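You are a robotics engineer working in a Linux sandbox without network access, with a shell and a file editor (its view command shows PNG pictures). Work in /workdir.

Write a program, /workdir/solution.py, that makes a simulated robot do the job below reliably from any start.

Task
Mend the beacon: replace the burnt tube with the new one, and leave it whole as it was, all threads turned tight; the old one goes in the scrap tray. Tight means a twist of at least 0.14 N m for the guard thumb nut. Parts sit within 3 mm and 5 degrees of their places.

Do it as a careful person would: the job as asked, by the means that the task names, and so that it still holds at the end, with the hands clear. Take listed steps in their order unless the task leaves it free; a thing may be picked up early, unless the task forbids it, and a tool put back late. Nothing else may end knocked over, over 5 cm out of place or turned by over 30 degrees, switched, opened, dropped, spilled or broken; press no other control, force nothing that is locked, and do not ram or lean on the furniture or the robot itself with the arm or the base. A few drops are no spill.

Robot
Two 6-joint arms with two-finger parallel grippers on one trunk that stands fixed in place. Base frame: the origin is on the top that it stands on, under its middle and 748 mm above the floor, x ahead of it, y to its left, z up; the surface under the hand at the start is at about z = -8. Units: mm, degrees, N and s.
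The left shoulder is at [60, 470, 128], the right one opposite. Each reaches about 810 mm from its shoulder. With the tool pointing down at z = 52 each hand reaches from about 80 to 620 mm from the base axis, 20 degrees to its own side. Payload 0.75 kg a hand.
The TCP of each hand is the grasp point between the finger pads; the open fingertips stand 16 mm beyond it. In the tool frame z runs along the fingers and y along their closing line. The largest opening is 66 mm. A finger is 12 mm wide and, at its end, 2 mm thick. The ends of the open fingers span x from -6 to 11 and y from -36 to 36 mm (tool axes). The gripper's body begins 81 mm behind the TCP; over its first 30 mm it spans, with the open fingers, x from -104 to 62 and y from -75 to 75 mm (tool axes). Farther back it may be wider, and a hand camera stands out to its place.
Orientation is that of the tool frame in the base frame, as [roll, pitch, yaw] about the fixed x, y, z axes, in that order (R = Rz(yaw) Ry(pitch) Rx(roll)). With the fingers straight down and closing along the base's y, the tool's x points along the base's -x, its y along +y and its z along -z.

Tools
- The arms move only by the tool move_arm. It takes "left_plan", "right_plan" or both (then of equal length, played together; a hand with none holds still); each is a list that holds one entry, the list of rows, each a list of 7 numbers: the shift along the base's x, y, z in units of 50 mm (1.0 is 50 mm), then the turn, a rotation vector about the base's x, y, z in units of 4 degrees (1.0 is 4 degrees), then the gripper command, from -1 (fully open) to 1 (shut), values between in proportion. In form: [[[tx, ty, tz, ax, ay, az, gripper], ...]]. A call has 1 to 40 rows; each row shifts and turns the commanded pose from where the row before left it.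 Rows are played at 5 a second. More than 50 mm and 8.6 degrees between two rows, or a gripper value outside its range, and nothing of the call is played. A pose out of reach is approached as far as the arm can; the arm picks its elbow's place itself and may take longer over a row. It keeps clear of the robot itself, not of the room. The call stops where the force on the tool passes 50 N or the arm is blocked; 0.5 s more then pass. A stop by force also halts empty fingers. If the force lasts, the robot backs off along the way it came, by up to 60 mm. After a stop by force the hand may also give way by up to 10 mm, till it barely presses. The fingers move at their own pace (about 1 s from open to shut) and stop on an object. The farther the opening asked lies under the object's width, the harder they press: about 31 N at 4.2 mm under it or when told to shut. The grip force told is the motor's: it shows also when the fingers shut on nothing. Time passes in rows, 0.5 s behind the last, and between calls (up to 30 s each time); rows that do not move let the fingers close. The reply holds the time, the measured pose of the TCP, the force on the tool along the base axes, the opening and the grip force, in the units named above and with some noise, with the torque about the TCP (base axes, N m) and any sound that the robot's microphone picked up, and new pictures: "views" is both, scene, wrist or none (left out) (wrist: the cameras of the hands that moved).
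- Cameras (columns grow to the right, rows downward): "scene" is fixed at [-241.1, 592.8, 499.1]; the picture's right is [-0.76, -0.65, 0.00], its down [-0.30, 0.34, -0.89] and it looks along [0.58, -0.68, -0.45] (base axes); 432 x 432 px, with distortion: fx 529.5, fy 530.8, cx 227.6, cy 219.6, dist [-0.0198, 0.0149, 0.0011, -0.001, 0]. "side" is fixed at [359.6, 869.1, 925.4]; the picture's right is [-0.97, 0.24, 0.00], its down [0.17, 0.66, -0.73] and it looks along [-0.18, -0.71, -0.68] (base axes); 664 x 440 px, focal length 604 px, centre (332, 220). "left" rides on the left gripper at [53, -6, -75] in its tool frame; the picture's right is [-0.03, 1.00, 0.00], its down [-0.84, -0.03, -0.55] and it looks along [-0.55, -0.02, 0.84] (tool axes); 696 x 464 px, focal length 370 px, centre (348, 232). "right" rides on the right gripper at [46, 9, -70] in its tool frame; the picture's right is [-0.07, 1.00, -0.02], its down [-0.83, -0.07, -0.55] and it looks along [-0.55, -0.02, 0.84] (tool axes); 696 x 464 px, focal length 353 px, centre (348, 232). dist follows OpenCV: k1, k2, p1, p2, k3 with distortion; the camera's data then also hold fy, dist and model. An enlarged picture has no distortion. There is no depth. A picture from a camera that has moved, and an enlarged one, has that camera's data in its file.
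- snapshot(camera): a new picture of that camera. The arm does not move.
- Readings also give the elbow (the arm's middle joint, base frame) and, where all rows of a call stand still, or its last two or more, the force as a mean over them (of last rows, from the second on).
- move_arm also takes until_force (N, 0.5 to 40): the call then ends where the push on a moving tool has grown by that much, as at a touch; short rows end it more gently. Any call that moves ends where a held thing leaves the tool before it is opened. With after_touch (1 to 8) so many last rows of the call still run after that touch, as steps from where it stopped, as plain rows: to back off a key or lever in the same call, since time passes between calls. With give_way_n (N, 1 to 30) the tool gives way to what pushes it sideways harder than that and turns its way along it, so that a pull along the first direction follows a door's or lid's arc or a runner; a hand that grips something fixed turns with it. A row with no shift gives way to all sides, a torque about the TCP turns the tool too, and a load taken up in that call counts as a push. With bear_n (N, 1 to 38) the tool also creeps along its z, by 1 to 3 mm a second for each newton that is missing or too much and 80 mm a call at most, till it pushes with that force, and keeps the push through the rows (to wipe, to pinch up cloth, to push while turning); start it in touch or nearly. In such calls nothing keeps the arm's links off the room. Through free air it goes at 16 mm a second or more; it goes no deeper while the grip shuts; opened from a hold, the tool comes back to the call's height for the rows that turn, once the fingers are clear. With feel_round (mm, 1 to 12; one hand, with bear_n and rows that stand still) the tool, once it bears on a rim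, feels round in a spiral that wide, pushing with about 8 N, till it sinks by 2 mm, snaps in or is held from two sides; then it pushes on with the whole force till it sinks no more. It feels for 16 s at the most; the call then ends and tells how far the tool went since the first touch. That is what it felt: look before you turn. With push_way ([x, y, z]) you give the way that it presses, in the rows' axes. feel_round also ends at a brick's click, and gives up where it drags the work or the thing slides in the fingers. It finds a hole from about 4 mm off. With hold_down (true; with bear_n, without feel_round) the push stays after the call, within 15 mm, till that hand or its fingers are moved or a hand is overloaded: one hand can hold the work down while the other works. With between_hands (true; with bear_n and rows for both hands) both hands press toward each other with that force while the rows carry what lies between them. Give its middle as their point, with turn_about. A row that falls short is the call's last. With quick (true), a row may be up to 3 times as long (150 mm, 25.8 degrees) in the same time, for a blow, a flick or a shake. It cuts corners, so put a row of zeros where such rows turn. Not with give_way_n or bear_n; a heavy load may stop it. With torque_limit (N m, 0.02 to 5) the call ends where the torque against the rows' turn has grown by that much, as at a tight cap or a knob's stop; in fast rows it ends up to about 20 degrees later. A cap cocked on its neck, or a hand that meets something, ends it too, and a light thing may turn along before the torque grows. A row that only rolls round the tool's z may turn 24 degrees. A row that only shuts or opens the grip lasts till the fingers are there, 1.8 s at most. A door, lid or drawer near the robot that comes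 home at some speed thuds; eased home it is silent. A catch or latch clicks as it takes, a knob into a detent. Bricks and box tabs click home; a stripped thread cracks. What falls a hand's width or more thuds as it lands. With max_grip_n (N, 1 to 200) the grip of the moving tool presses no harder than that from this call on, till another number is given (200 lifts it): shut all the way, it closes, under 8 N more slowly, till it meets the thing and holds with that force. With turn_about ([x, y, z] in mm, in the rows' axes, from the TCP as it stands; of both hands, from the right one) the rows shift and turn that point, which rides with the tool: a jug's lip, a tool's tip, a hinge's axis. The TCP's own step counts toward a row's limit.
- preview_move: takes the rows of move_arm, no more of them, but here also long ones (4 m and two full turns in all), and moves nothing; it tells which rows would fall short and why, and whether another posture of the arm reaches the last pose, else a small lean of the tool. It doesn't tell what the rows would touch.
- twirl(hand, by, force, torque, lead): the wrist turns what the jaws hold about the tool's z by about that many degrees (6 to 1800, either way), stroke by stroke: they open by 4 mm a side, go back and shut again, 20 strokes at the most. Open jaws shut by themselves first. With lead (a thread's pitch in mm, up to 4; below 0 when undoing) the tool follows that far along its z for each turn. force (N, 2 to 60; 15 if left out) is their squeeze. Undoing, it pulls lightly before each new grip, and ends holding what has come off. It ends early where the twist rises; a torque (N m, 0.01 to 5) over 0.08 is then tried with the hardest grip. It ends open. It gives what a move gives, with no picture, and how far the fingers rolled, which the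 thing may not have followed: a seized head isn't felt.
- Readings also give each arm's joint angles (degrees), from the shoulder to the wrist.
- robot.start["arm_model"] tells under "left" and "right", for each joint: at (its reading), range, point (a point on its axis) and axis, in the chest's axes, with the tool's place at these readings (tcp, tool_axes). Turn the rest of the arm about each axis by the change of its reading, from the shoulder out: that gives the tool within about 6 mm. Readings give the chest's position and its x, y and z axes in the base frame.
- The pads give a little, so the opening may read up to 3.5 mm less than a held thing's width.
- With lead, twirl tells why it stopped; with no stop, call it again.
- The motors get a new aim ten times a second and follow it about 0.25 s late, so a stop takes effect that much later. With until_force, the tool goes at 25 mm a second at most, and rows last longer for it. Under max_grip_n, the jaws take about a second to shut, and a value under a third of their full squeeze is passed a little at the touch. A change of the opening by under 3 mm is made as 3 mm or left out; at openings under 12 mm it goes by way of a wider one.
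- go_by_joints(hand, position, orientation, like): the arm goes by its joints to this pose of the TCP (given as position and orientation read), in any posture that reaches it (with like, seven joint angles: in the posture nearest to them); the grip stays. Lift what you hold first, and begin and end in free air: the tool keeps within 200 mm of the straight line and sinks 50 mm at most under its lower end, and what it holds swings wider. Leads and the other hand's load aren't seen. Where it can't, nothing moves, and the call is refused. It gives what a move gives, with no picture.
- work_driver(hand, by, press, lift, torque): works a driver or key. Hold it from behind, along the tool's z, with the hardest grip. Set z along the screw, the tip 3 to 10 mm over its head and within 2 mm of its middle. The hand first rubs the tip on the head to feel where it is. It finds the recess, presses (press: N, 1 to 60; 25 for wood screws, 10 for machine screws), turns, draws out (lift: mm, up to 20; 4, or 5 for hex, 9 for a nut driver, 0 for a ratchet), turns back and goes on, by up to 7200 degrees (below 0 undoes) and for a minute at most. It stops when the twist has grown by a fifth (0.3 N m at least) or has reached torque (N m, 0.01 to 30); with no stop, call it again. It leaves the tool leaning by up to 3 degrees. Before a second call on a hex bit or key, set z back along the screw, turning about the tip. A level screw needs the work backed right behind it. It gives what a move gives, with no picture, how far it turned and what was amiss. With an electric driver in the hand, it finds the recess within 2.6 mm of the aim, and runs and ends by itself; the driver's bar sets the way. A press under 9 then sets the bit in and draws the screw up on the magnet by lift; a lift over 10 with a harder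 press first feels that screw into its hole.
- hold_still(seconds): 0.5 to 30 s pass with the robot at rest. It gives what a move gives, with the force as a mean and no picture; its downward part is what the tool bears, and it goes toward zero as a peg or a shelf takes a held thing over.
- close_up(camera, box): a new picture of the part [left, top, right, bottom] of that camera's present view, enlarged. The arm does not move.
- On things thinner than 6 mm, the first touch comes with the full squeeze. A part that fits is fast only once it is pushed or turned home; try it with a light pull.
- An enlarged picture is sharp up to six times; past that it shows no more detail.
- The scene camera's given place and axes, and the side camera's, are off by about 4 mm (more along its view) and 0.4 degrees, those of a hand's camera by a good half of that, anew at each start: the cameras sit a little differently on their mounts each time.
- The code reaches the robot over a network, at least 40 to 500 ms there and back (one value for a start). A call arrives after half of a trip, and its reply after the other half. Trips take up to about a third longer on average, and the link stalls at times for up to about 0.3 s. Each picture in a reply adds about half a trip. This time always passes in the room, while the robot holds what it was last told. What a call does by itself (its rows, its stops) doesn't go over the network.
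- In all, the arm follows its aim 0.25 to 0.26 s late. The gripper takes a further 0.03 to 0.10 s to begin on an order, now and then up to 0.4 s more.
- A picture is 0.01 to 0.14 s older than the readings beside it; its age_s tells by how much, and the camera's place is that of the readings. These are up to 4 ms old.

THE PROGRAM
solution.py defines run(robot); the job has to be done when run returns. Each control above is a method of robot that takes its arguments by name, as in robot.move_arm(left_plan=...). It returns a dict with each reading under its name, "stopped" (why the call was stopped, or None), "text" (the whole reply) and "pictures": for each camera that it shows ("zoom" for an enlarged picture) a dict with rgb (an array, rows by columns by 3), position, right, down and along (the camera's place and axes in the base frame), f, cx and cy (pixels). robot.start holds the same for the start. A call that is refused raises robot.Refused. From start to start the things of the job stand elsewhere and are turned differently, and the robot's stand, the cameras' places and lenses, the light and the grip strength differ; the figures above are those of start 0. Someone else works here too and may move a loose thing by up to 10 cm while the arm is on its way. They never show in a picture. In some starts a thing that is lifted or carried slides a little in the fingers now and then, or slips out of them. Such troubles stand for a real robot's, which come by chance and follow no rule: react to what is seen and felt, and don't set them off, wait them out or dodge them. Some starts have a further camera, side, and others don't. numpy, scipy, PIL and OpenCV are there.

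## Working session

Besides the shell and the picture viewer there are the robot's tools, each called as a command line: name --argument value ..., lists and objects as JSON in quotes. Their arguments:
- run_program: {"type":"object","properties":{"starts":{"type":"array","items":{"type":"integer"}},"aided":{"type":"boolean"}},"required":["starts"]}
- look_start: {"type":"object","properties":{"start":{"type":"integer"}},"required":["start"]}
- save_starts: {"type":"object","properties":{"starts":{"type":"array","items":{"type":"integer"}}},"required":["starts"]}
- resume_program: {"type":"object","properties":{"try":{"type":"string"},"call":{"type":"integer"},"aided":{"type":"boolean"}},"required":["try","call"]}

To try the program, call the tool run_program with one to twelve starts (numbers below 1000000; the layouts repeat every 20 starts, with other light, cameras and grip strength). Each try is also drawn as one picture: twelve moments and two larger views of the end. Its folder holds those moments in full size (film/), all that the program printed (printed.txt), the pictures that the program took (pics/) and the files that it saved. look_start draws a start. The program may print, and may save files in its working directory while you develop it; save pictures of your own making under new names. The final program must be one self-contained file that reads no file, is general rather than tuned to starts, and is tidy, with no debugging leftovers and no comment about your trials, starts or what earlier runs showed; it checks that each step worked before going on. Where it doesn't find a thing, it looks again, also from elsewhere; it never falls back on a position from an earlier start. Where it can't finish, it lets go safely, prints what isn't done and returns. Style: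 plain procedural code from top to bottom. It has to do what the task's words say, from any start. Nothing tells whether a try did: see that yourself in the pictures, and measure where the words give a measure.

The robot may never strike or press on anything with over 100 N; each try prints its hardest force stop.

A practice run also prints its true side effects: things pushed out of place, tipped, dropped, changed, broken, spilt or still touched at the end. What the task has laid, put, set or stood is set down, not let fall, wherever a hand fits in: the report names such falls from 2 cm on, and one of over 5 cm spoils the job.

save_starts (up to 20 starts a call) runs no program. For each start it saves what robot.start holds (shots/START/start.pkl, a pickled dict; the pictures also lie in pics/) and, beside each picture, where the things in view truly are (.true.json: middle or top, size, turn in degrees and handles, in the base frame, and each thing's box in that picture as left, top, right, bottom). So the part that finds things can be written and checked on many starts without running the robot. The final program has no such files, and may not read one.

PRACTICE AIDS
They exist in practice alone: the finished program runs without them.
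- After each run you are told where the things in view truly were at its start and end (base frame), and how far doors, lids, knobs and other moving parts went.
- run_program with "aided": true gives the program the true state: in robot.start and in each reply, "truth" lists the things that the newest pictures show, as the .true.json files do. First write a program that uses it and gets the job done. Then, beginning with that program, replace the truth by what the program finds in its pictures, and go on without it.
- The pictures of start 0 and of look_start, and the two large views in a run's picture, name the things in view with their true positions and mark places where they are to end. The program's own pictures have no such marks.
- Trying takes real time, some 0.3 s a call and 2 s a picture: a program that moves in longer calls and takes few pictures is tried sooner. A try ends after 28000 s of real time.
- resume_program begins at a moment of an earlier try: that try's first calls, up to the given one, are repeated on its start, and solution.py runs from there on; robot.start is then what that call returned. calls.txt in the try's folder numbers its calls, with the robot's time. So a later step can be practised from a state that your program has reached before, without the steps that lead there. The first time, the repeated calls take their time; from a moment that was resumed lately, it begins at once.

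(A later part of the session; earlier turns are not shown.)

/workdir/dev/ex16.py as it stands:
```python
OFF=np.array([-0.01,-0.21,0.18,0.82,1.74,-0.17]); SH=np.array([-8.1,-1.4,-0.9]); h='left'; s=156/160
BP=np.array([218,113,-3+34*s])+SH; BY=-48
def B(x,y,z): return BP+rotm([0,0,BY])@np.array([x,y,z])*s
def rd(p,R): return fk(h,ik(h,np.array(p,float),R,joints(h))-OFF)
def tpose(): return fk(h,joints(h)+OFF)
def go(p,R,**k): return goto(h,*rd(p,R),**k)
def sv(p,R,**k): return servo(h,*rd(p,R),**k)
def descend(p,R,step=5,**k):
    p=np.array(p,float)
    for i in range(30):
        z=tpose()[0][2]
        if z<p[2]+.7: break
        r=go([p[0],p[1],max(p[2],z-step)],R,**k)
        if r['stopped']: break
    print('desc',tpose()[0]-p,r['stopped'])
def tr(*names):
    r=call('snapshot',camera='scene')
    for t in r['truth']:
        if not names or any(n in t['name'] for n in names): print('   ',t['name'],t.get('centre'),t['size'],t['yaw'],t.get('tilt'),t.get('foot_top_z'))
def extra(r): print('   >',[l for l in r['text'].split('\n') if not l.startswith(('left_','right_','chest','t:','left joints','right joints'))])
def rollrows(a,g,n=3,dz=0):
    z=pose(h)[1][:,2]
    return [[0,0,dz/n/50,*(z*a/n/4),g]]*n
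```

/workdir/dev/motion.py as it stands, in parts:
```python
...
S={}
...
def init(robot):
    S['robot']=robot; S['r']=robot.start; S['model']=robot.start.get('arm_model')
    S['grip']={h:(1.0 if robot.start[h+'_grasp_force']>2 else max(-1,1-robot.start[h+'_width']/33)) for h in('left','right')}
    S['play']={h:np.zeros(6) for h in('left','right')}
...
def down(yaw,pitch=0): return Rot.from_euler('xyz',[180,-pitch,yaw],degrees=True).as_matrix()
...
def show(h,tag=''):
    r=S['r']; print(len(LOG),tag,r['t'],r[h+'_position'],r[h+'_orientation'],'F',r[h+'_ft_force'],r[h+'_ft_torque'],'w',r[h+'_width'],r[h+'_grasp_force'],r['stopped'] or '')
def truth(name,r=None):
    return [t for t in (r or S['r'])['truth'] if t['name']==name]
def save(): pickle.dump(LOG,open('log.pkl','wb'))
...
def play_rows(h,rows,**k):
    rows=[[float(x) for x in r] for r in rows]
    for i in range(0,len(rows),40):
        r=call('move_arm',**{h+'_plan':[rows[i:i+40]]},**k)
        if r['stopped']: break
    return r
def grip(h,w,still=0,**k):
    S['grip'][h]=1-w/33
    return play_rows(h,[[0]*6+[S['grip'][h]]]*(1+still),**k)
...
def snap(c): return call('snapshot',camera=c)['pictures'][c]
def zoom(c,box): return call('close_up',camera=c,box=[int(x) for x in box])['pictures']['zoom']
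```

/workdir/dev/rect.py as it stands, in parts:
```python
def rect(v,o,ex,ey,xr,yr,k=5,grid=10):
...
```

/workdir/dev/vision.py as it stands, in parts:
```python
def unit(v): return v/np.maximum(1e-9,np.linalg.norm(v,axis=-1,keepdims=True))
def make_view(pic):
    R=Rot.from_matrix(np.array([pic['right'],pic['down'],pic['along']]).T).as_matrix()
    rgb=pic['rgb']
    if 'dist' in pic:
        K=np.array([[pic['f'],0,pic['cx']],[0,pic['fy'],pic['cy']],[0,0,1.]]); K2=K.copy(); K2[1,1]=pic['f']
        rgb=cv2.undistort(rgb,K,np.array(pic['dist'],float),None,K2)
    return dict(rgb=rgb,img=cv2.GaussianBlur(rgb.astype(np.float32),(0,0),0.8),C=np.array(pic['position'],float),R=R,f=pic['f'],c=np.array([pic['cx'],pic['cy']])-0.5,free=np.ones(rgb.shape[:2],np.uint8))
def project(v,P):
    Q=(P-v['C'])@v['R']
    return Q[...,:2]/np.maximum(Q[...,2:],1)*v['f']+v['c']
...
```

resume_program --try "011_start16" --call 32 --aided true

```text
start 16: the program ran to its end; ended at 237 s after 29 calls; force stops 0; side effects: the hand isn't clear of beacon base; picture: runs/012_start16/film.png
truly, at the start (base frame, mm): beacon base middle [218.0, 113.0, 24.0], turned -48.0 degrees; new tube middle [128.0, 241.0, 12.0], turned -72.0 degrees; amber dome middle [218.0, 113.0, 67.0], turned -48.0 degrees; wire guard middle [218.0, 113.0, 80.0], turned -48.0 degrees; guard thumb nut middle [179.0, 156.0, 45.0], turned -37.0 degrees; guard thumb nut middle [258.0, 70.0, 46.0], turned 98.0 degrees; scrap top [345.0, -169.0, 1.0], turned -81.0 degrees; leaflet middle [470.0, 123.0, 132.0], turned -76.0 degrees; scrap tray middle [345.0, -169.0, 14.0], turned -81.0 degrees; spare tube holder middle [234.0, 424.0, 6.0], turned -100.0 degrees; fuse bin middle [336.0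, 659.0, 63.0], turned -128.0 degrees
truly, at the end (base frame, mm): beacon base middle [216.0, 116.0, 24.0], turned -48.0 degrees; new tube middle [128.0, 241.0, 12.0], turned -72.0 degrees; amber dome middle [218.0, 117.0, 67.0], turned -49.0 degrees; wire guard middle [217.0, 116.0, 80.0], turned -48.0 degrees; guard thumb nut middle [178.0, 159.0, 51.0], turned 111.0 degrees; guard thumb nut middle [255.0, 72.0, 46.0], turned 98.0 degrees; scrap top [345.0, -169.0, 1.0], turned -81.0 degrees; spare tube holder middle [234.0, 424.0, 6.0], turned -100.0 degrees; leaflet middle [470.0, 123.0, 132.0], turned -76.0 degrees; scrap tray middle [345.0, -169.0, 14.0], turned -81.0 degrees
orce', 'left_ft_torque', 'left_width', 'left_grasp_force', 'left_joint angles', 'left_elbow', 'right_position', 'right_orientation', 'right_ft_force', 'right_ft_torque', 'right_width', 'right_grasp_force', 'right_joint angles', 'right_elbow', 'chest position', 'chest axes', 'taken', 'truth', 'pictures', 'arm_model']
1 5 strokes 86.0 [173.7, 150.9, 55.3] [178.6, 4.6, 112.5] F [-0.6, 0.8, -0.2] [-0.04, 0.0, 0.11] w 27.0 0.1 
[178.0, 157.0, 48.0] 127.0 0 [41.0, 54.0] []
3 5 strokes 97.6 [174.2, 149.6, 55.3] [178.7, 4.9, 112.3] F [-0.8, -2.3, 0.5] [0.02, 0.03, 0.03] w 26.6 0.1 
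[178.0, 157.0, 48.0] -40.0 0 [41.0, 55.0] []
5 5 strokes 109.1 [173.5, 151.2, 55.1] [178.5, 4.4, 111.9] F [-0.8, 0.5, 0.6] [-0.01, -0.03, 0.06] w 26.6 0.1 
[177.0, 157.0, 49.0] 161.0 0 [42.0, 55.0] []
7 5 strokes 120.8 [173.7, 149.6, 55.4] [178.7, 4.8, 111.8] F [0.8, -2.9, 0.3] [-0.02, -0.01, 0.05] w 27.0 0.1 
[177.0, 158.0, 49.0] -12.0 0 [42.0, 56.0] []
9 5 strokes 132.3 [174.0, 150.7, 55.1] [178.6, 4.6, 112.1] F [-0.5, 0.8, 0.4] [-0.04, -0.07, 0.0] w 27.0 0.1 
[177.0, 158.0, 50.0] 177.0 0 [43.0, 56.0] []
11 5 strokes 143.9 [174.2, 150.5, 55.1] [178.7, 4.6, 112.0] F [-0.9, -0.6, 0.2] [0.06, 0.0, 0.04] w 27.0 0.0 
[177.0, 158.0, 50.0] 16.0 0 [44.0, 57.0] []
13 5 strokes 155.2 [173.8, 150.0, 55.5] [178.7, 4.7, 112.2] F [-0.6, -2.1, 0.3] [-0.04, -0.03, 0.03] w 26.6 0.1 
[177.0, 159.0, 51.0] -155.0 0 [44.0, 57.0] []
15 5 strokes 166.7 [174.1, 150.9, 55.2] [178.5, 4.5, 112.3] F [-0.5, 1.3, -0.2] [-0.06, -0.04, 0.05] w 27.4 0.1 
[177.0, 159.0, 51.0] 33.0 0 [44.0, 57.0] []
17 5 strokes 178.3 [174.0, 150.2, 55.8] [178.6, 4.7, 112.2] F [-1.0, -1.0, -0.3] [-0.02, -0.05, 0.02] w 27.4 0.0 
[177.0, 159.0, 51.0] -137.0 0 [44.0, 57.0] []
19 5 strokes 190.2 [174.3, 150.3, 56.3] [178.6, 4.7, 112.5] F [-1.0, 0.5, 1.4] [0.08, 0.05, 0.1] w 27.0 0.1 
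[177.0, 159.0, 51.0] 59.0 0 [44.0, 57.0] []
21 5 strokes 202.0 [174.3, 150.4, 56.7] [178.5, 4.7, 111.9] F [-1.0, 1.1, 0.5] [0.0, -0.03, 0.07] w 27.0 0.0 
[177.0, 159.0, 51.0] -100.0 0 [44.0, 57.0] []
23 5 strokes 213.5 [175.1, 149.5, 57.0] [178.5, 5.1, 112.6] F [-0.1, 0.2, 1.3] [-0.03, -0.04, 0.04] w 27.0 0.1 
[177.0, 159.0, 51.0] 81.0 0 [44.0, 57.0] []
25 5 strokes 225.0 [174.9, 150.0, 56.8] [178.7, 5.0, 112.4] F [-0.1, -1.1, 0.9] [0.06, 0.02, 0.06] w 27.0 0.0 
[177.0, 159.0, 51.0] -80.0 0 [44.0, 57.0] []
27 5 strokes 236.6 [175.4, 150.6, 56.9] [178.6, 4.8, 112.7] F [-0.9, 0.7, 0.8] [-0.03, 0.03, 0.11] w 27.0 0.0 
[178.0, 159.0, 51.0] 111.0 0 [44.0, 57.0] []
```

```bash
cd /workdir; head -12 runs/012_start16/printed.txt
```

```text
['stopped', 'text', 't', 'left_position', 'left_orientation', 'left_ft_force', 'left_ft_torque', 'left_width', 'left_grasp_force', 'left_joint angles', 'left_elbow', 'right_position', 'right_orientation', 'right_ft_force', 'right_ft_torque', 'right_width', 'right_grasp_force', 'right_joint angles', 'right_elbow', 'chest position', 'chest axes', 'taken', 'truth', 'pictures', 'arm_model']
1 5 strokes 86.0 [173.7, 150.9, 55.3] [178.6, 4.6, 112.5] F [-0.6, 0.8, -0.2] [-0.04, 0.0, 0.11] w 27.0 0.1 
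[178.0, 157.0, 48.0] 127.0 0 [41.0, 54.0] []
3 5 strokes 97.6 [174.2, 149.6, 55.3] [178.7, 4.9, 112.3] F [-0.8, -2.3, 0.5] [0.02, 0.03, 0.03] w 26.6 0.1 
[178.0, 157.0, 48.0] -40.0 0 [41.0, 55.0] []
5 5 strokes 109.1 [173.5, 151.2, 55.1] [178.5, 4.4, 111.9] F [-0.8, 0.5, 0.6] [-0.01, -0.03, 0.06] w 26.6 0.1 
[177.0, 157.0, 49.0] 161.0 0 [42.0, 55.0] []
7 5 strokes 120.8 [173.7, 149.6, 55.4] [178.7, 4.8, 111.8] F [0.8, -2.9, 0.3] [-0.02, -0.01, 0.05] w 27.0 0.1 
[177.0, 158.0, 49.0] -12.0 0 [42.0, 56.0] []
9 5 strokes 132.3 [174.0, 150.7, 55.1] [178.6, 4.6, 112.1] F [-0.5, 0.8, 0.4] [-0.04, -0.07, 0.0] w 27.0 0.1 
[177.0, 158.0, 50.0] 177.0 0 [43.0, 56.0] []
11 5 strokes 143.9 [174.2, 150.5, 55.1] [178.7, 4.6, 112.0] F [-0.9, -0.6, 0.2] [0.06, 0.0, 0.04] w 27.0 0.0 
```

```bash
cd /workdir
cat >> dev/ex16.py <<'E'
def strokes(n,a,dz=0):
    op=1-27/33
    for i in range(n):
        r=play_rows(h,(rollrows(a,1,2,dz)+[[0]*6+[1]]+rollrows(-a,op,2)+[[0]*6+[op]])*6)
def vert(dz,**k):
    p,R=tpose(); return go(p+[0,0,dz],R,**k)
def szoom(p,half=50,cam='scene'):
    v=make_view(snap(cam)); u=project(v,np.array(p)-SH); return zoom(cam,[u[0]-half,u[1]-half,u[0]+half,u[1]+half])
E
cat dev/motion.py dev/vision.py dev/ex16.py > solution.py; cat >> solution.py <<'E'
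def run(robot):
    init(robot)
    T=-3.9
    def park_nut(R,xy):
        play_rows(h,rollrows(-20,S['grip'][h],1)); grip(h,0); snap(h); vert(25,step=5); show(h,'lifted'); snap(h); vert(70)
        go(np.r_[xy,150],R); go(np.r_[xy,T+40],R); descend(np.r_[xy,T+16+3],R); show(h,'down'); snap(h); grip(h,30); vert(40); snap(h); vert(90); tr('nut')
    R=down(BY+180,-4); tip=R@[2,0,16]
    vert(3)
    park_nut(R,[100,150])
    R=down(BY+180,5); tip=R@[2,0,16]
    go(B(60,0,150),R); sv(B(60,0,40)-tip,R,n=3); snap(h)
    descend(B(57,0,14.5)-tip,R); snap(h)
    play_rows(h,rollrows(20,S['grip'][h],1)); show(h)
    for i in range(5):
        strokes(2,-40,.05); show(h); tr('nut')
    park_nut(R,[100,100])
    R=down(BY-90); tip=R@[3,0,16]
    grip(h,36); go(B(-3,0,140),R); snap(h); descend(B(-3,0,84)-tip,R); grip(h,0); show(h,'knob'); snap(h); vert(25,step=5); snap(h); vert(70); show(h); tr('guard','dome')
    go([250,290,225],R); go([250,290,T+125],R); descend([250,290,T+16+79*s],R); show(h); grip(h,40); vert(60); snap(h); tr()
    save()
E
```

```text
(no output)
```

resume_program --try "012_start16" --call 48 --aided true

```text
start 16: the program ran to its end; ended at 323 s after 93 calls; force stops 0; side effects: none; picture: runs/013_start16/film.png
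truly, at the start (base frame, mm): beacon base middle [218.0, 113.0, 24.0], turned -48.0 degrees; new tube middle [128.0, 241.0, 12.0], turned -72.0 degrees; amber dome middle [218.0, 113.0, 67.0], turned -48.0 degrees; wire guard middle [218.0, 113.0, 80.0], turned -48.0 degrees; guard thumb nut middle [179.0, 156.0, 45.0], turned -37.0 degrees; guard thumb nut middle [258.0, 70.0, 46.0], turned 98.0 degrees; scrap top [345.0, -169.0, 1.0], turned -81.0 degrees; leaflet middle [470.0, 123.0, 132.0], turned -76.0 degrees; scrap tray middle [345.0, -169.0, 14.0], turned -81.0 degrees; spare tube holder middle [234.0, 424.0, 6.0], turned -100.0 degrees; fuse bin middle [336.0, 659.0, 63.0], turned -128.0 degrees
truly, at the end (base frame, mm): beacon base middle [219.0, 116.0, 24.0], turned -47.0 degrees; new tube middle [128.0, 241.0, 12.0], turned -72.0 degrees; amber dome middle [219.0, 117.0, 67.0], turned -47.0 degrees; wire guard middle [257.0, 291.0, 42.0], turned -47.0 degrees; guard thumb nut middle [106.0, 150.0, 3.0], turned 28.0 degrees; guard thumb nut middle [105.0, 101.0, 3.0], turned 66.0 degrees; scrap top [345.0, -169.0, 1.0], turned -81.0 degrees; spare tube holder middle [234.0, 424.0, 6.0], turned -100.0 degrees; leaflet middle [470.0, 123.0, 132.0], turned -76.0 degrees; scrap tray middle [345.0, -169.0, 14.0], turned -81.0 degrees; fuse bin middle [336.0, 659.0, 63.0], turned -128.0 degrees
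0, 49.0] [20.0, 20.0, 13.0] -54.0 0 [42.0, 56.0]
42  258.9 [256.7, 67.1, 52.6] [-179.1, -3.8, 113.0] F [0.0, 1.4, 0.8] [-0.04, 0.03, 0.05] w 27.0 0.1 
    guard thumb nut [106.0, 150.0, 3.0] [20.0, 20.0, 13.0] 28.0 0 [-3.0, 10.0]
    guard thumb nut [258.0, 73.0, 50.0] [20.0, 20.0, 13.0] 24.0 0 [44.0, 57.0]
45  275.0 [255.6, 66.8, 52.7] [-179.2, -3.8, 112.4] F [-1.0, 0.2, 1.0] [-0.04, -0.06, 0.08] w 27.4 0.1 
    guard thumb nut [106.0, 150.0, 3.0] [20.0, 20.0, 13.0] 28.0 0 [-3.0, 10.0]
    guard thumb nut [259.0, 73.0, 51.0] [20.0, 20.0, 13.0] 74.0 0 [44.0, 57.0]
50 lifted 279.9 [255.3, 69.0, 74.0] [179.1, -4.1, 132.3] F [-0.1, -0.2, -3.6] [-0.04, -0.04, -0.02] w 16.2 33.1 
desc [0.4 1.  0.3] None
58 down 288.8 [103.8, 94.6, 14.3] [-179.5, -3.1, 132.0] F [0.4, -1.3, 1.3] [0.09, 0.0, 0.03] w 16.2 33.3 
    guard thumb nut [106.0, 150.0, 3.0] [20.0, 20.0, 13.0] 28.0 0 [-3.0, 10.0]
    guard thumb nut [105.0, 101.0, 3.0] [20.0, 20.0, 13.0] 66.0 0 [-3.0, 10.0]
desc [-1.1 -0.4 -1.8] None
76 knob 305.9 [214.0, 110.4, 124.9] [-178.1, -0.3, -137.7] F [0.6, 0.1, 1.2] [-0.12, -0.11, -0.01] w 21.2 32.5 
80  309.6 [214.7, 109.5, 215.5] [-178.6, 0.1, -137.6] F [-0.2, 0.8, -3.3] [-0.04, -0.06, -0.03] w 21.2 34.0 
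    amber dome [219.0, 117.0, 67.0] [62.0, 62.0, 73.0] -47.0 0 [31.0, 103.0]
    wire guard [218.0, 116.0, 172.0] [140.0, 74.0, 91.0] -47.0 1 [125.0, 218.0]
    guard thumb nut [106.0, 150.0, 3.0] [20.0, 20.0, 13.0] 28.0 0 [-3.0, 10.0]
    guard thumb nut [105.0, 101.0, 3.0] [20.0, 20.0, 13.0] 66.0 0 [-3.0, 10.0]
desc [ 0.1  1.  -0.9] None
89  318.9 [256.8, 287.9, 88.2] [-178.4, 1.0, -138.3] F [-0.1, -0.2, 4.8] [-0.07, 0.21, 0.07] w 21.2 32.7 
    beacon base [219.0, 116.0, 24.0] [156.0, 99.0, 55.0] -47.0 0 [-3.0, 52.0]
    new tube [128.0, 241.0, 12.0] [39.0, 39.0, 60.0] -72.0 103 [-17.0, 40.0]
    amber dome [219.0, 117.0, 67.0] [62.0, 62.0, 73.0] -47.0 0 [31.0, 103.0]
    wire guard [257.0, 291.0, 42.0] [140.0, 74.0, 91.0] -47.0 0 [-3.0, 87.0]
    guard thumb nut [106.0, 150.0, 3.0] [20.0, 20.0, 13.0] 28.0 0 [-3.0, 10.0]
    guard thumb nut [105.0, 101.0, 3.0] [20.0, 20.0, 13.0] 66.0 0 [-3.0, 10.0]
    scrap None [133.0, 110.0] -81.0 None None
    spare tube holder [234.0, 424.0, 6.0] [75.0, 75.0, 19.0] -100.0 0 [-3.0, 15.0]
    leaflet [470.0, 123.0, 132.0] [429.0, 197.0, 271.0] -76.0 0 [-3.0, 268.0]
    scrap tray [345.0, -169.0, 14.0] [139.0, 116.0, 35.0] -81.0 0 [-3.0, 32.0]
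    fuse bin [336.0, 659.0, 63.0] [156.0, 223.0, 133.0] -128.0 0 [-3.0, 130.0]
```

```bash
cd /workdir; tail -3 runs/012_start16/calls.txt; head -32 runs/013_start16/printed.txt
```

```text
59 236.6 s move_arm
60 236.8 s snapshot
61 237.0 s snapshot
5 lifted 172.0 [174.8, 152.4, 80.5] [179.4, 4.5, 131.9] F [0.4, 1.1, -3.6] [-0.04, -0.05, 0.09] w 18.7 32.9 
desc [ 0.   0.3 -0.6] None
14 down 180.8 [102.3, 143.5, 14.5] [-179.5, 5.7, 131.4] F [0.4, -0.2, 1.1] [0.07, -0.06, -0.01] w 18.7 33.0 
    guard thumb nut [106.0, 150.0, 3.0] [20.0, 20.0, 13.0] 28.0 0 [-3.0, 10.0]
    guard thumb nut [255.0, 72.0, 46.0] [20.0, 20.0, 13.0] 98.0 0 [39.0, 52.0]
desc [-0.7  1.5 -1.7] None
31  195.1 [254.3, 65.4, 54.0] [-179.3, -3.5, 112.7] F [-0.5, -0.2, 1.4] [0.02, 0.07, 0.11] w 29.5 0.1 
33  210.9 [255.1, 65.9, 52.4] [-179.1, -3.6, 112.5] F [-0.3, -1.3, 0.9] [-0.02, -0.05, 0.05] w 27.0 0.0 
    guard thumb nut [106.0, 150.0, 3.0] [20.0, 20.0, 13.0] 28.0 0 [-3.0, 10.0]
    guard thumb nut [256.0, 73.0, 47.0] [20.0, 20.0, 13.0] 171.0 0 [40.0, 53.0]
36  226.9 [255.3, 66.3, 52.7] [-179.2, -3.7, 112.4] F [-0.7, 0.4, 0.9] [-0.03, -0.09, 0.07] w 27.0 0.0 
    guard thumb nut [106.0, 150.0, 3.0] [20.0, 20.0, 13.0] 28.0 0 [-3.0, 10.0]
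    guard thumb nut [257.0, 73.0, 48.0] [20.0, 20.0, 13.0] -116.0 0 [41.0, 54.0]
39  242.9 [256.0, 67.1, 52.6] [-179.3, -3.8, 112.7] F [0.1, -0.2, 0.1] [0.07, 0.0, 0.07] w 27.0 0.1 
    guard thumb nut [106.0, 150.0, 3.0] [20.0, 20.0, 13.0] 28.0 0 [-3.0, 10.0]
    guard thumb nut [258.0, 73.0, 49.0] [20.0, 20.0, 13.0] -54.0 0 [42.0, 56.0]
42  258.9 [256.7, 67.1, 52.6] [-179.1, -3.8, 113.0] F [0.0, 1.4, 0.8] [-0.04, 0.03, 0.05] w 27.0 0.1 
    guard thumb nut [106.0, 150.0, 3.0] [20.0, 20.0, 13.0] 28.0 0 [-3.0, 10.0]
    guard thumb nut [258.0, 73.0, 50.0] [20.0, 20.0, 13.0] 24.0 0 [44.0, 57.0]
45  275.0 [255.6, 66.8, 52.7] [-179.2, -3.8, 112.4] F [-1.0, 0.2, 1.0] [-0.04, -0.06, 0.08] w 27.4 0.1 
    guard thumb nut [106.0, 150.0, 3.0] [20.0, 20.0, 13.0] 28.0 0 [-3.0, 10.0]
    guard thumb nut [259.0, 73.0, 51.0] [20.0, 20.0, 13.0] 74.0 0 [44.0, 57.0]
50 lifted 279.9 [255.3, 69.0, 74.0] [179.1, -4.1, 132.3] F [-0.1, -0.2, -3.6] [-0.04, -0.04, -0.02] w 16.2 33.1 
desc [0.4 1.  0.3] None
58 down 288.8 [103.8, 94.6, 14.3] [-179.5, -3.1, 132.0] F [0.4, -1.3, 1.3] [0.09, 0.0, 0.03] w 16.2 33.3 
    guard thumb nut [106.0, 150.0, 3.0] [20.0, 20.0, 13.0] 28.0 0 [-3.0, 10.0]
    guard thumb nut [105.0, 101.0, 3.0] [20.0, 20.0, 13.0] 66.0 0 [-3.0, 10.0]
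desc [-1.1 -0.4 -1.8] None
76 knob 305.9 [214.0, 110.4, 124.9] [-178.1, -0.3, -137.7] F [0.6, 0.1, 1.2] [-0.12, -0.11, -0.01] w 21.2 32.5 
80  309.6 [214.7, 109.5, 215.5] [-178.6, 0.1, -137.6] F [-0.2, 0.8, -3.3] [-0.04, -0.06, -0.03] w 21.2 34.0 
    amber dome [219.0, 117.0, 67.0] [62.0, 62.0, 73.0] -47.0 0 [31.0, 103.0]
    wire guard [218.0, 116.0, 172.0] [140.0, 74.0, 91.0] -47.0 1 [125.0, 218.0]
```

```bash
cd /workdir; tail -1 runs/013_start16/calls.txt; cat dev/motion.py dev/vision.py dev/ex16.py > solution.py; cat >> solution.py <<'E'
def run(robot):
    init(robot)
    T=-3.9; R=down(BY-90); tip=R@[3,0,16]
    seen={'beacon base','new tube','wire guard','guard thumb nut','scrap','scrap tray','leaflet','spare tube holder','fuse bin','alarm clock'}
    go([213,115,200],R)
    for xy,depth in (([300,205],26),([145,320],22),([130,30],10)):
        snap(h); ts=[t for t in S['r']['truth'] if t['name'] not in seen]; print(ts)
        szoom(B(0,0,30),36); 
        t=max(ts,key=lambda t:t['size'][0]); seen.add(t['name']); c=np.array(t['centre'])+SH; top=t['foot_top_z'][1]+SH[2]; hh=t['size'][2]
        grip(h,min(66,t['size'][0]+14)); go(np.r_[c[:2],135]-tip,R); snap(h)
        descend(np.r_[c[:2],top-depth]-tip,R); snap(h); grip(h,0,max_grip_n=15); show(h,t['name']); snap(h); vert(12,step=3); show(h); snap(h); vert(75); show(h); snap(h); tr(t['name'],'base')
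        go(np.r_[xy,tpose()[0][2]],R); go(np.r_[xy,T+hh-depth+40],R); descend(np.r_[xy,T+hh-depth+16],R); show(h); grip(h,min(66,t['size'][0]+14)); vert(60); snap(h); tr(t['name']); vert(80)
        go([213,115,180],R)
    snap(h); print([t for t in S['r']['truth'] if t['name'] not in seen]); szoom(B(0,0,30),36)
    save()
E
```

```text
141 322.6 s snapshot
```

resume_program --try "013_start16" --call 141 --aided true

```text
start 16: the program ran to its end; ended at 430 s after 123 calls; force stops 0; side effects: none; picture: runs/014_start16/film.png
truly, at the start (base frame, mm): beacon base middle [218.0, 113.0, 24.0], turned -48.0 degrees; new tube middle [128.0, 241.0, 12.0], turned -72.0 degrees; amber dome middle [218.0, 113.0, 67.0], turned -48.0 degrees; wire guard middle [218.0, 113.0, 80.0], turned -48.0 degrees; guard thumb nut middle [179.0, 156.0, 45.0], turned -37.0 degrees; guard thumb nut middle [258.0, 70.0, 46.0], turned 98.0 degrees; scrap top [345.0, -169.0, 1.0], turned -81.0 degrees; leaflet middle [470.0, 123.0, 132.0], turned -76.0 degrees; scrap tray middle [345.0, -169.0, 14.0], turned -81.0 degrees; spare tube holder middle [234.0, 424.0, 6.0], turned -100.0 degrees; fuse bin middle [336.0, 659.0, 63.0], turned -128.0 degrees
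truly, at the end (base frame, mm): beacon base middle [218.0, 117.0, 24.0], turned -47.0 degrees; new tube middle [128.0, 241.0, 12.0], turned -72.0 degrees; reflector ring middle [136.0, 29.0, 4.0], turned -44.0 degrees; clear inner lens middle [151.0, 320.0, 26.0], turned -48.0 degrees; amber dome middle [307.0, 205.0, 34.0], turned -46.0 degrees; wire guard middle [258.0, 291.0, 42.0], turned -47.0 degrees; guard thumb nut middle [106.0, 150.0, 3.0], turned 28.0 degrees; guard thumb nut middle [105.0, 101.0, 3.0], turned 66.0 degrees; burnt tube middle [218.0, 118.0, 50.0], turned -47.0 degrees; scrap top [345.0, -169.0, 1.0], turned -81.0 degrees; leaflet middle [470.0, 123.0, 132.0], turned -76.0 degrees; scrap tray middle [345.0, -169.0, 14.0], turned -81.0 degrees; spare tube holder middle [234.0, 424.0, 6.0], turned -100.0 degrees
.1] None
33  351.9 [306.8, 201.4, 58.6] [-178.3, 0.6, -138.3] F [0.7, -1.4, 7.3] [0.22, 0.2, -0.06] w 50.4 13.2 
    amber dome [307.0, 205.0, 34.0] [62.0, 62.0, 73.0] -46.0 3 [-4.0, 72.0]
[{'name': 'reflector ring', 'centre': [218.0, 116.0, 41.0], 'size': [39.0, 39.0, 14.0], 'yaw': -47.0, 'tilt': 0, 'foot_top_z': [34.0, 48.0]}, {'name': 'clear inner lens', 'centre': [219.0, 116.0, 60.0], 'size': [45.0, 45.0, 58.0], 'yaw': -47.0, 'tilt': 0, 'foot_top_z': [31.0, 89.0]}, {'name': 'burnt tube', 'centre': [219.0, 116.0, 50.0], 'size': [39.0, 39.0, 60.0], 'yaw': -47.0, 'tilt': 0, 'foot_top_z': [20.0, 80.0]}]
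desc [ 0.  -0.5 -0.1] None
60 clear inner lens 375.0 [218.2, 110.9, 79.2] [-178.1, 0.0, -138.4] F [0.3, -2.6, 3.0] [0.08, -0.01, -0.05] w 44.6 12.3 
62  376.9 [217.9, 111.8, 88.9] [-178.7, 0.3, -138.3] F [-0.4, -0.1, -3.6] [-0.05, 0.0, -0.06] w 44.6 12.9 
64  378.5 [219.0, 109.0, 163.5] [-178.7, 0.3, -138.3] F [-0.7, 0.1, -2.3] [-0.02, 0.0, 0.0] w 44.6 13.0 
    beacon base [219.0, 116.0, 24.0] [156.0, 99.0, 55.0] -47.0 0 [-3.0, 52.0]
    clear inner lens [220.0, 114.0, 144.0] [45.0, 45.0, 58.0] -48.0 1 [115.0, 174.0]
desc [ 0.3 -0.2  0.5] None
72  386.3 [150.7, 314.8, 48.8] [-178.3, 0.4, -138.4] F [1.7, -0.7, 2.1] [0.07, -0.01, 0.0] w 44.6 13.0 
    clear inner lens [151.0, 320.0, 26.0] [45.0, 45.0, 58.0] -48.0 0 [-3.0, 55.0]
[{'name': 'reflector ring', 'centre': [219.0, 116.0, 41.0], 'size': [39.0, 39.0, 14.0], 'yaw': -48.0, 'tilt': 0, 'foot_top_z': [34.0, 48.0]}, {'name': 'burnt tube', 'centre': [219.0, 116.0, 50.0], 'size': [39.0, 39.0, 60.0], 'yaw': -47.0, 'tilt': 0, 'foot_top_z': [20.0, 80.0]}]
desc [-1.4  2.1 -1. ] None
101 reflector ring 411.1 [216.9, 113.4, 50.1] [-178.4, 0.2, -138.4] F [0.8, 0.1, 2.6] [-0.16, -0.04, -0.05] w 38.5 12.3 
103  413.0 [216.2, 114.3, 60.3] [-178.6, 0.2, -138.4] F [1.3, -2.5, -3.5] [-0.13, -0.14, 0.0] w 38.5 12.8 
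105  414.6 [215.5, 114.8, 133.6] [-179.3, 0.4, -138.3] F [-0.3, -0.2, -3.0] [0.0, -0.05, -0.01] w 38.5 12.2 
    beacon base [218.0, 117.0, 24.0] [156.0, 99.0, 55.0] -47.0 0 [-3.0, 52.0]
    reflector ring [216.0, 119.0, 125.0] [39.0, 39.0, 14.0] -46.0 1 [117.0, 132.0]
desc [-0.1 -0.1 -0.1] None
114  422.9 [133.3, 23.6, 15.3] [-178.2, -0.6, -138.5] F [0.9, -1.5, 2.2] [0.05, 0.06, 0.02] w 38.5 12.5 
    reflector ring [136.0, 29.0, 4.0] [39.0, 39.0, 14.0] -44.0 0 [-3.0, 11.0]
[{'name': 'burnt tube', 'centre': [218.0, 118.0, 50.0], 'size': [39.0, 39.0, 60.0], 'yaw': -47.0, 'tilt': 1, 'foot_top_z': [19.0, 81.0]}]
```

```bash
cd /workdir; head -18 runs/014_start16/printed.txt
```

```text
[{'name': 'amber dome', 'centre': [219.0, 117.0, 67.0], 'size': [62.0, 62.0, 73.0], 'yaw': -47.0, 'tilt': 0, 'foot_top_z': [31.0, 103.0]}]
desc [-0.4 -0.5 -0.8] None
20 amber dome 340.3 [218.6, 112.4, 89.2] [-178.0, 0.0, -138.4] F [1.3, -4.2, 5.9] [0.14, 0.03, 0.01] w 50.4 12.3 
22  342.2 [218.2, 113.7, 99.2] [-178.6, 0.3, -138.3] F [0.0, 0.0, -3.8] [-0.04, 0.02, -0.06] w 50.4 13.1 
24  343.8 [219.4, 110.1, 173.2] [-178.5, 0.3, -138.2] F [0.1, 0.6, -3.2] [-0.05, 0.01, -0.07] w 50.4 12.7 
    beacon base [219.0, 116.0, 24.0] [156.0, 99.0, 55.0] -47.0 0 [-3.0, 52.0]
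    amber dome [220.0, 115.0, 151.0] [62.0, 62.0, 73.0] -47.0 1 [114.0, 188.0]
desc [ 0.4 -0.  -0.1] None
33  351.9 [306.8, 201.4, 58.6] [-178.3, 0.6, -138.3] F [0.7, -1.4, 7.3] [0.22, 0.2, -0.06] w 50.4 13.2 
    amber dome [307.0, 205.0, 34.0] [62.0, 62.0, 73.0] -46.0 3 [-4.0, 72.0]
[{'name': 'reflector ring', 'centre': [218.0, 116.0, 41.0], 'size': [39.0, 39.0, 14.0], 'yaw': -47.0, 'tilt': 0, 'foot_top_z': [34.0, 48.0]}, {'name': 'clear inner lens', 'centre': [219.0, 116.0, 60.0], 'size': [45.0, 45.0, 58.0], 'yaw': -47.0, 'tilt': 0, 'foot_top_z': [31.0, 89.0]}, {'name': 'burnt tube', 'centre': [219.0, 116.0, 50.0], 'size': [39.0, 39.0, 60.0], 'yaw': -47.0, 'tilt': 0, 'foot_top_z': [20.0, 80.0]}]
desc [ 0.  -0.5 -0.1] None
60 clear inner lens 375.0 [218.2, 110.9, 79.2] [-178.1, 0.0, -138.4] F [0.3, -2.6, 3.0] [0.08, -0.01, -0.05] w 44.6 12.3 
62  376.9 [217.9, 111.8, 88.9] [-178.7, 0.3, -138.3] F [-0.4, -0.1, -3.6] [-0.05, 0.0, -0.06] w 44.6 12.9 
64  378.5 [219.0, 109.0, 163.5] [-178.7, 0.3, -138.3] F [-0.7, 0.1, -2.3] [-0.02, 0.0, 0.0] w 44.6 13.0 
    beacon base [219.0, 116.0, 24.0] [156.0, 99.0, 55.0] -47.0 0 [-3.0, 52.0]
    clear inner lens [220.0, 114.0, 144.0] [45.0, 45.0, 58.0] -48.0 1 [115.0, 174.0]
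desc [ 0.3 -0.2  0.5] None
```

```bash
cd /workdir
cat > dev/a.py <<'E'
import pickle,cv2,numpy as np
L=pickle.load(open('runs/014_start16/log.pkl','rb'))
P=[(i+1,c,p['rgb']) for i,l in enumerate(L) for c,p in l[3].items()]
print([(i,c) for i,c,p in P])
Z=[p for i,c,p in P if c=='zoom']; H=[(i,p) for i,c,p in P if c=='left']
def lab(i,p):
    p=p[:300,132:564].copy(); cv2.putText(p,str(i),(3,14),0,.5,(255,255,0)); return p
H=[lab(*x) for x in H]
rows=[np.hstack(Z)]+[np.hstack([H[k*7+j] for j in (1,3,4,6)]) for k in range(3)]
cv2.imwrite('dev/t.png',np.vstack(rows)[:,:,::-1])
E
python3 dev/a.py
```

```text
[(2, 'left'), (3, 'scene'), (4, 'zoom'), (7, 'left'), (19, 'left'), (21, 'left'), (23, 'left'), (25, 'left'), (26, 'scene'), (36, 'left'), (37, 'scene'), (40, 'left'), (41, 'scene'), (42, 'zoom'), (45, 'left'), (59, 'left'), (61, 'left'), (63, 'left'), (65, 'left'), (66, 'scene'), (75, 'left'), (76, 'scene'), (79, 'left'), (80, 'scene'), (81, 'zoom'), (84, 'left'), (100, 'left'), (102, 'left'), (104, 'left'), (106, 'left'), (107, 'scene'), (117, 'left'), (118, 'scene'), (121, 'left'), (122, 'scene'), (123, 'zoom')]
```

View /workdir/dev/t.png

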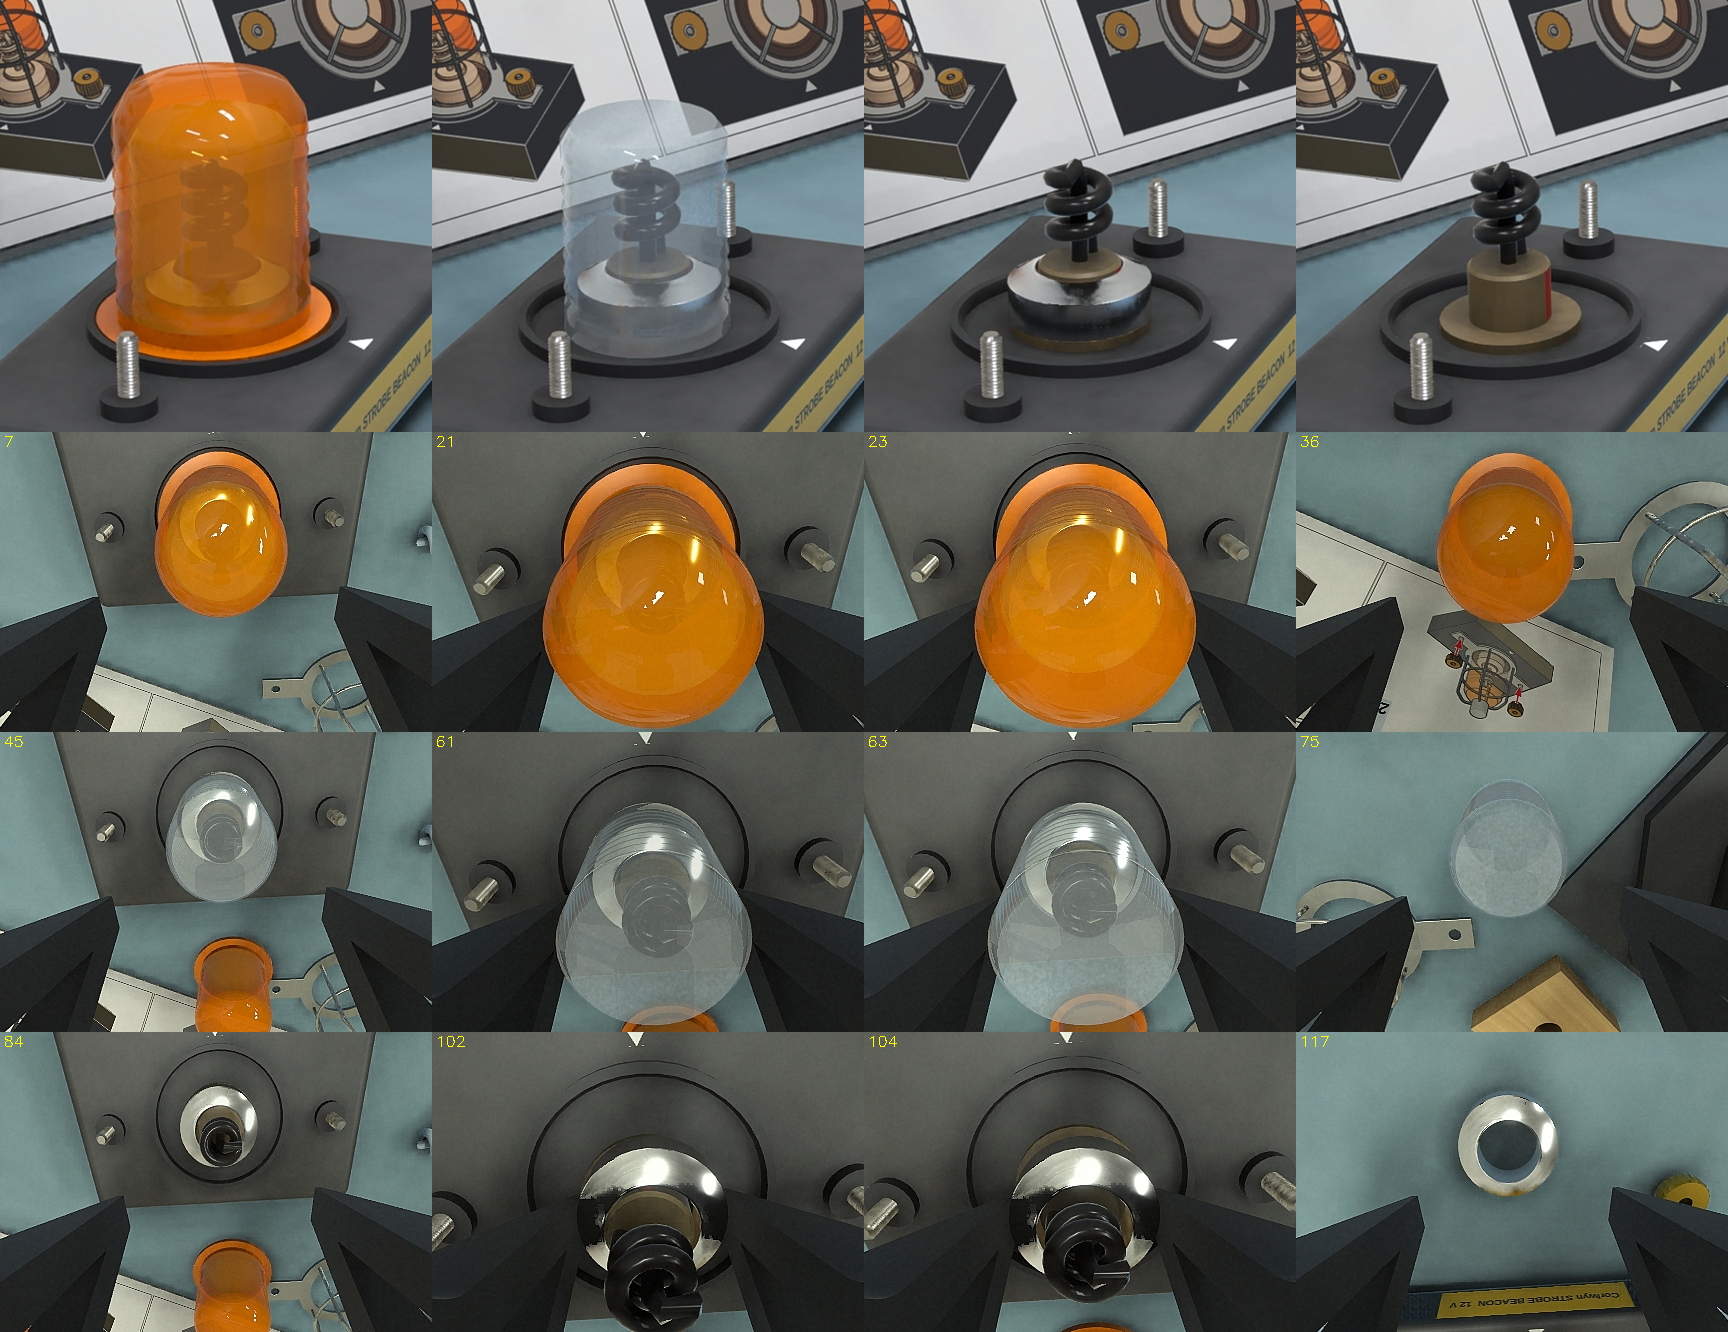

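```bash
cd /workdir; cat > dev/a.py <<'E'
for f in 'motion vision ex16 rect'.split(): exec(open(f'dev/{f}.py').read())
L=[l for l in pickle.load(open('runs/014_start16/log.pkl','rb')) if 'zoom' in l[3]]
ims=[]
for l in L:
    v=make_view(l[3]['zoom']); o=np.array([218.5,117,31.]); d=unit((o-v['C'])*[1,1,0]); ex=np.cross(d,[0,0,1])
    if not ims: print('elev',np.degrees(np.arcsin(unit(v['C']-o)[2])))
    v['rgb']=(255*(v['rgb']/255)**.7).astype(np.uint8)
    ims.append(rect(v,o,ex*s,np.array([0,0,s]),(-42,42),(84 if len(ims)<2 else 56,-22),k=8,grid=5))
cv2.imwrite('dev/t.png',np.vstack([np.hstack(ims[:2]),np.hstack(ims[2:])]))
E
python3 dev/a.py; tail -1 runs/014_start16/calls.txt; cat dev/motion.py dev/vision.py dev/ex16.py > solution.py; cat >> solution.py <<'E'
def run(robot):
    init(robot)
    T=-3.9; R=down(BY-90); tip=R@[3,0,16]
    c=np.array([218,118,31])+SH
    grip(h,36); go(c+[0,0,65]-tip,R); snap(h)
    descend(c+[0,0,8]-tip,R); snap(h); grip(h,0,max_grip_n=200); show(h); snap(h)
    for i in range(9):
        r=play_rows(h,[[0,0,1/50,0,0,0,1]]*3+[[0]*6+[1]]*3); show(h); tr('burnt','base')
    snap(h); szoom(B(0,0,30),36)
    save()
E
```

```text
elev 23.31572083641249
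264 429.4 s close_up
```

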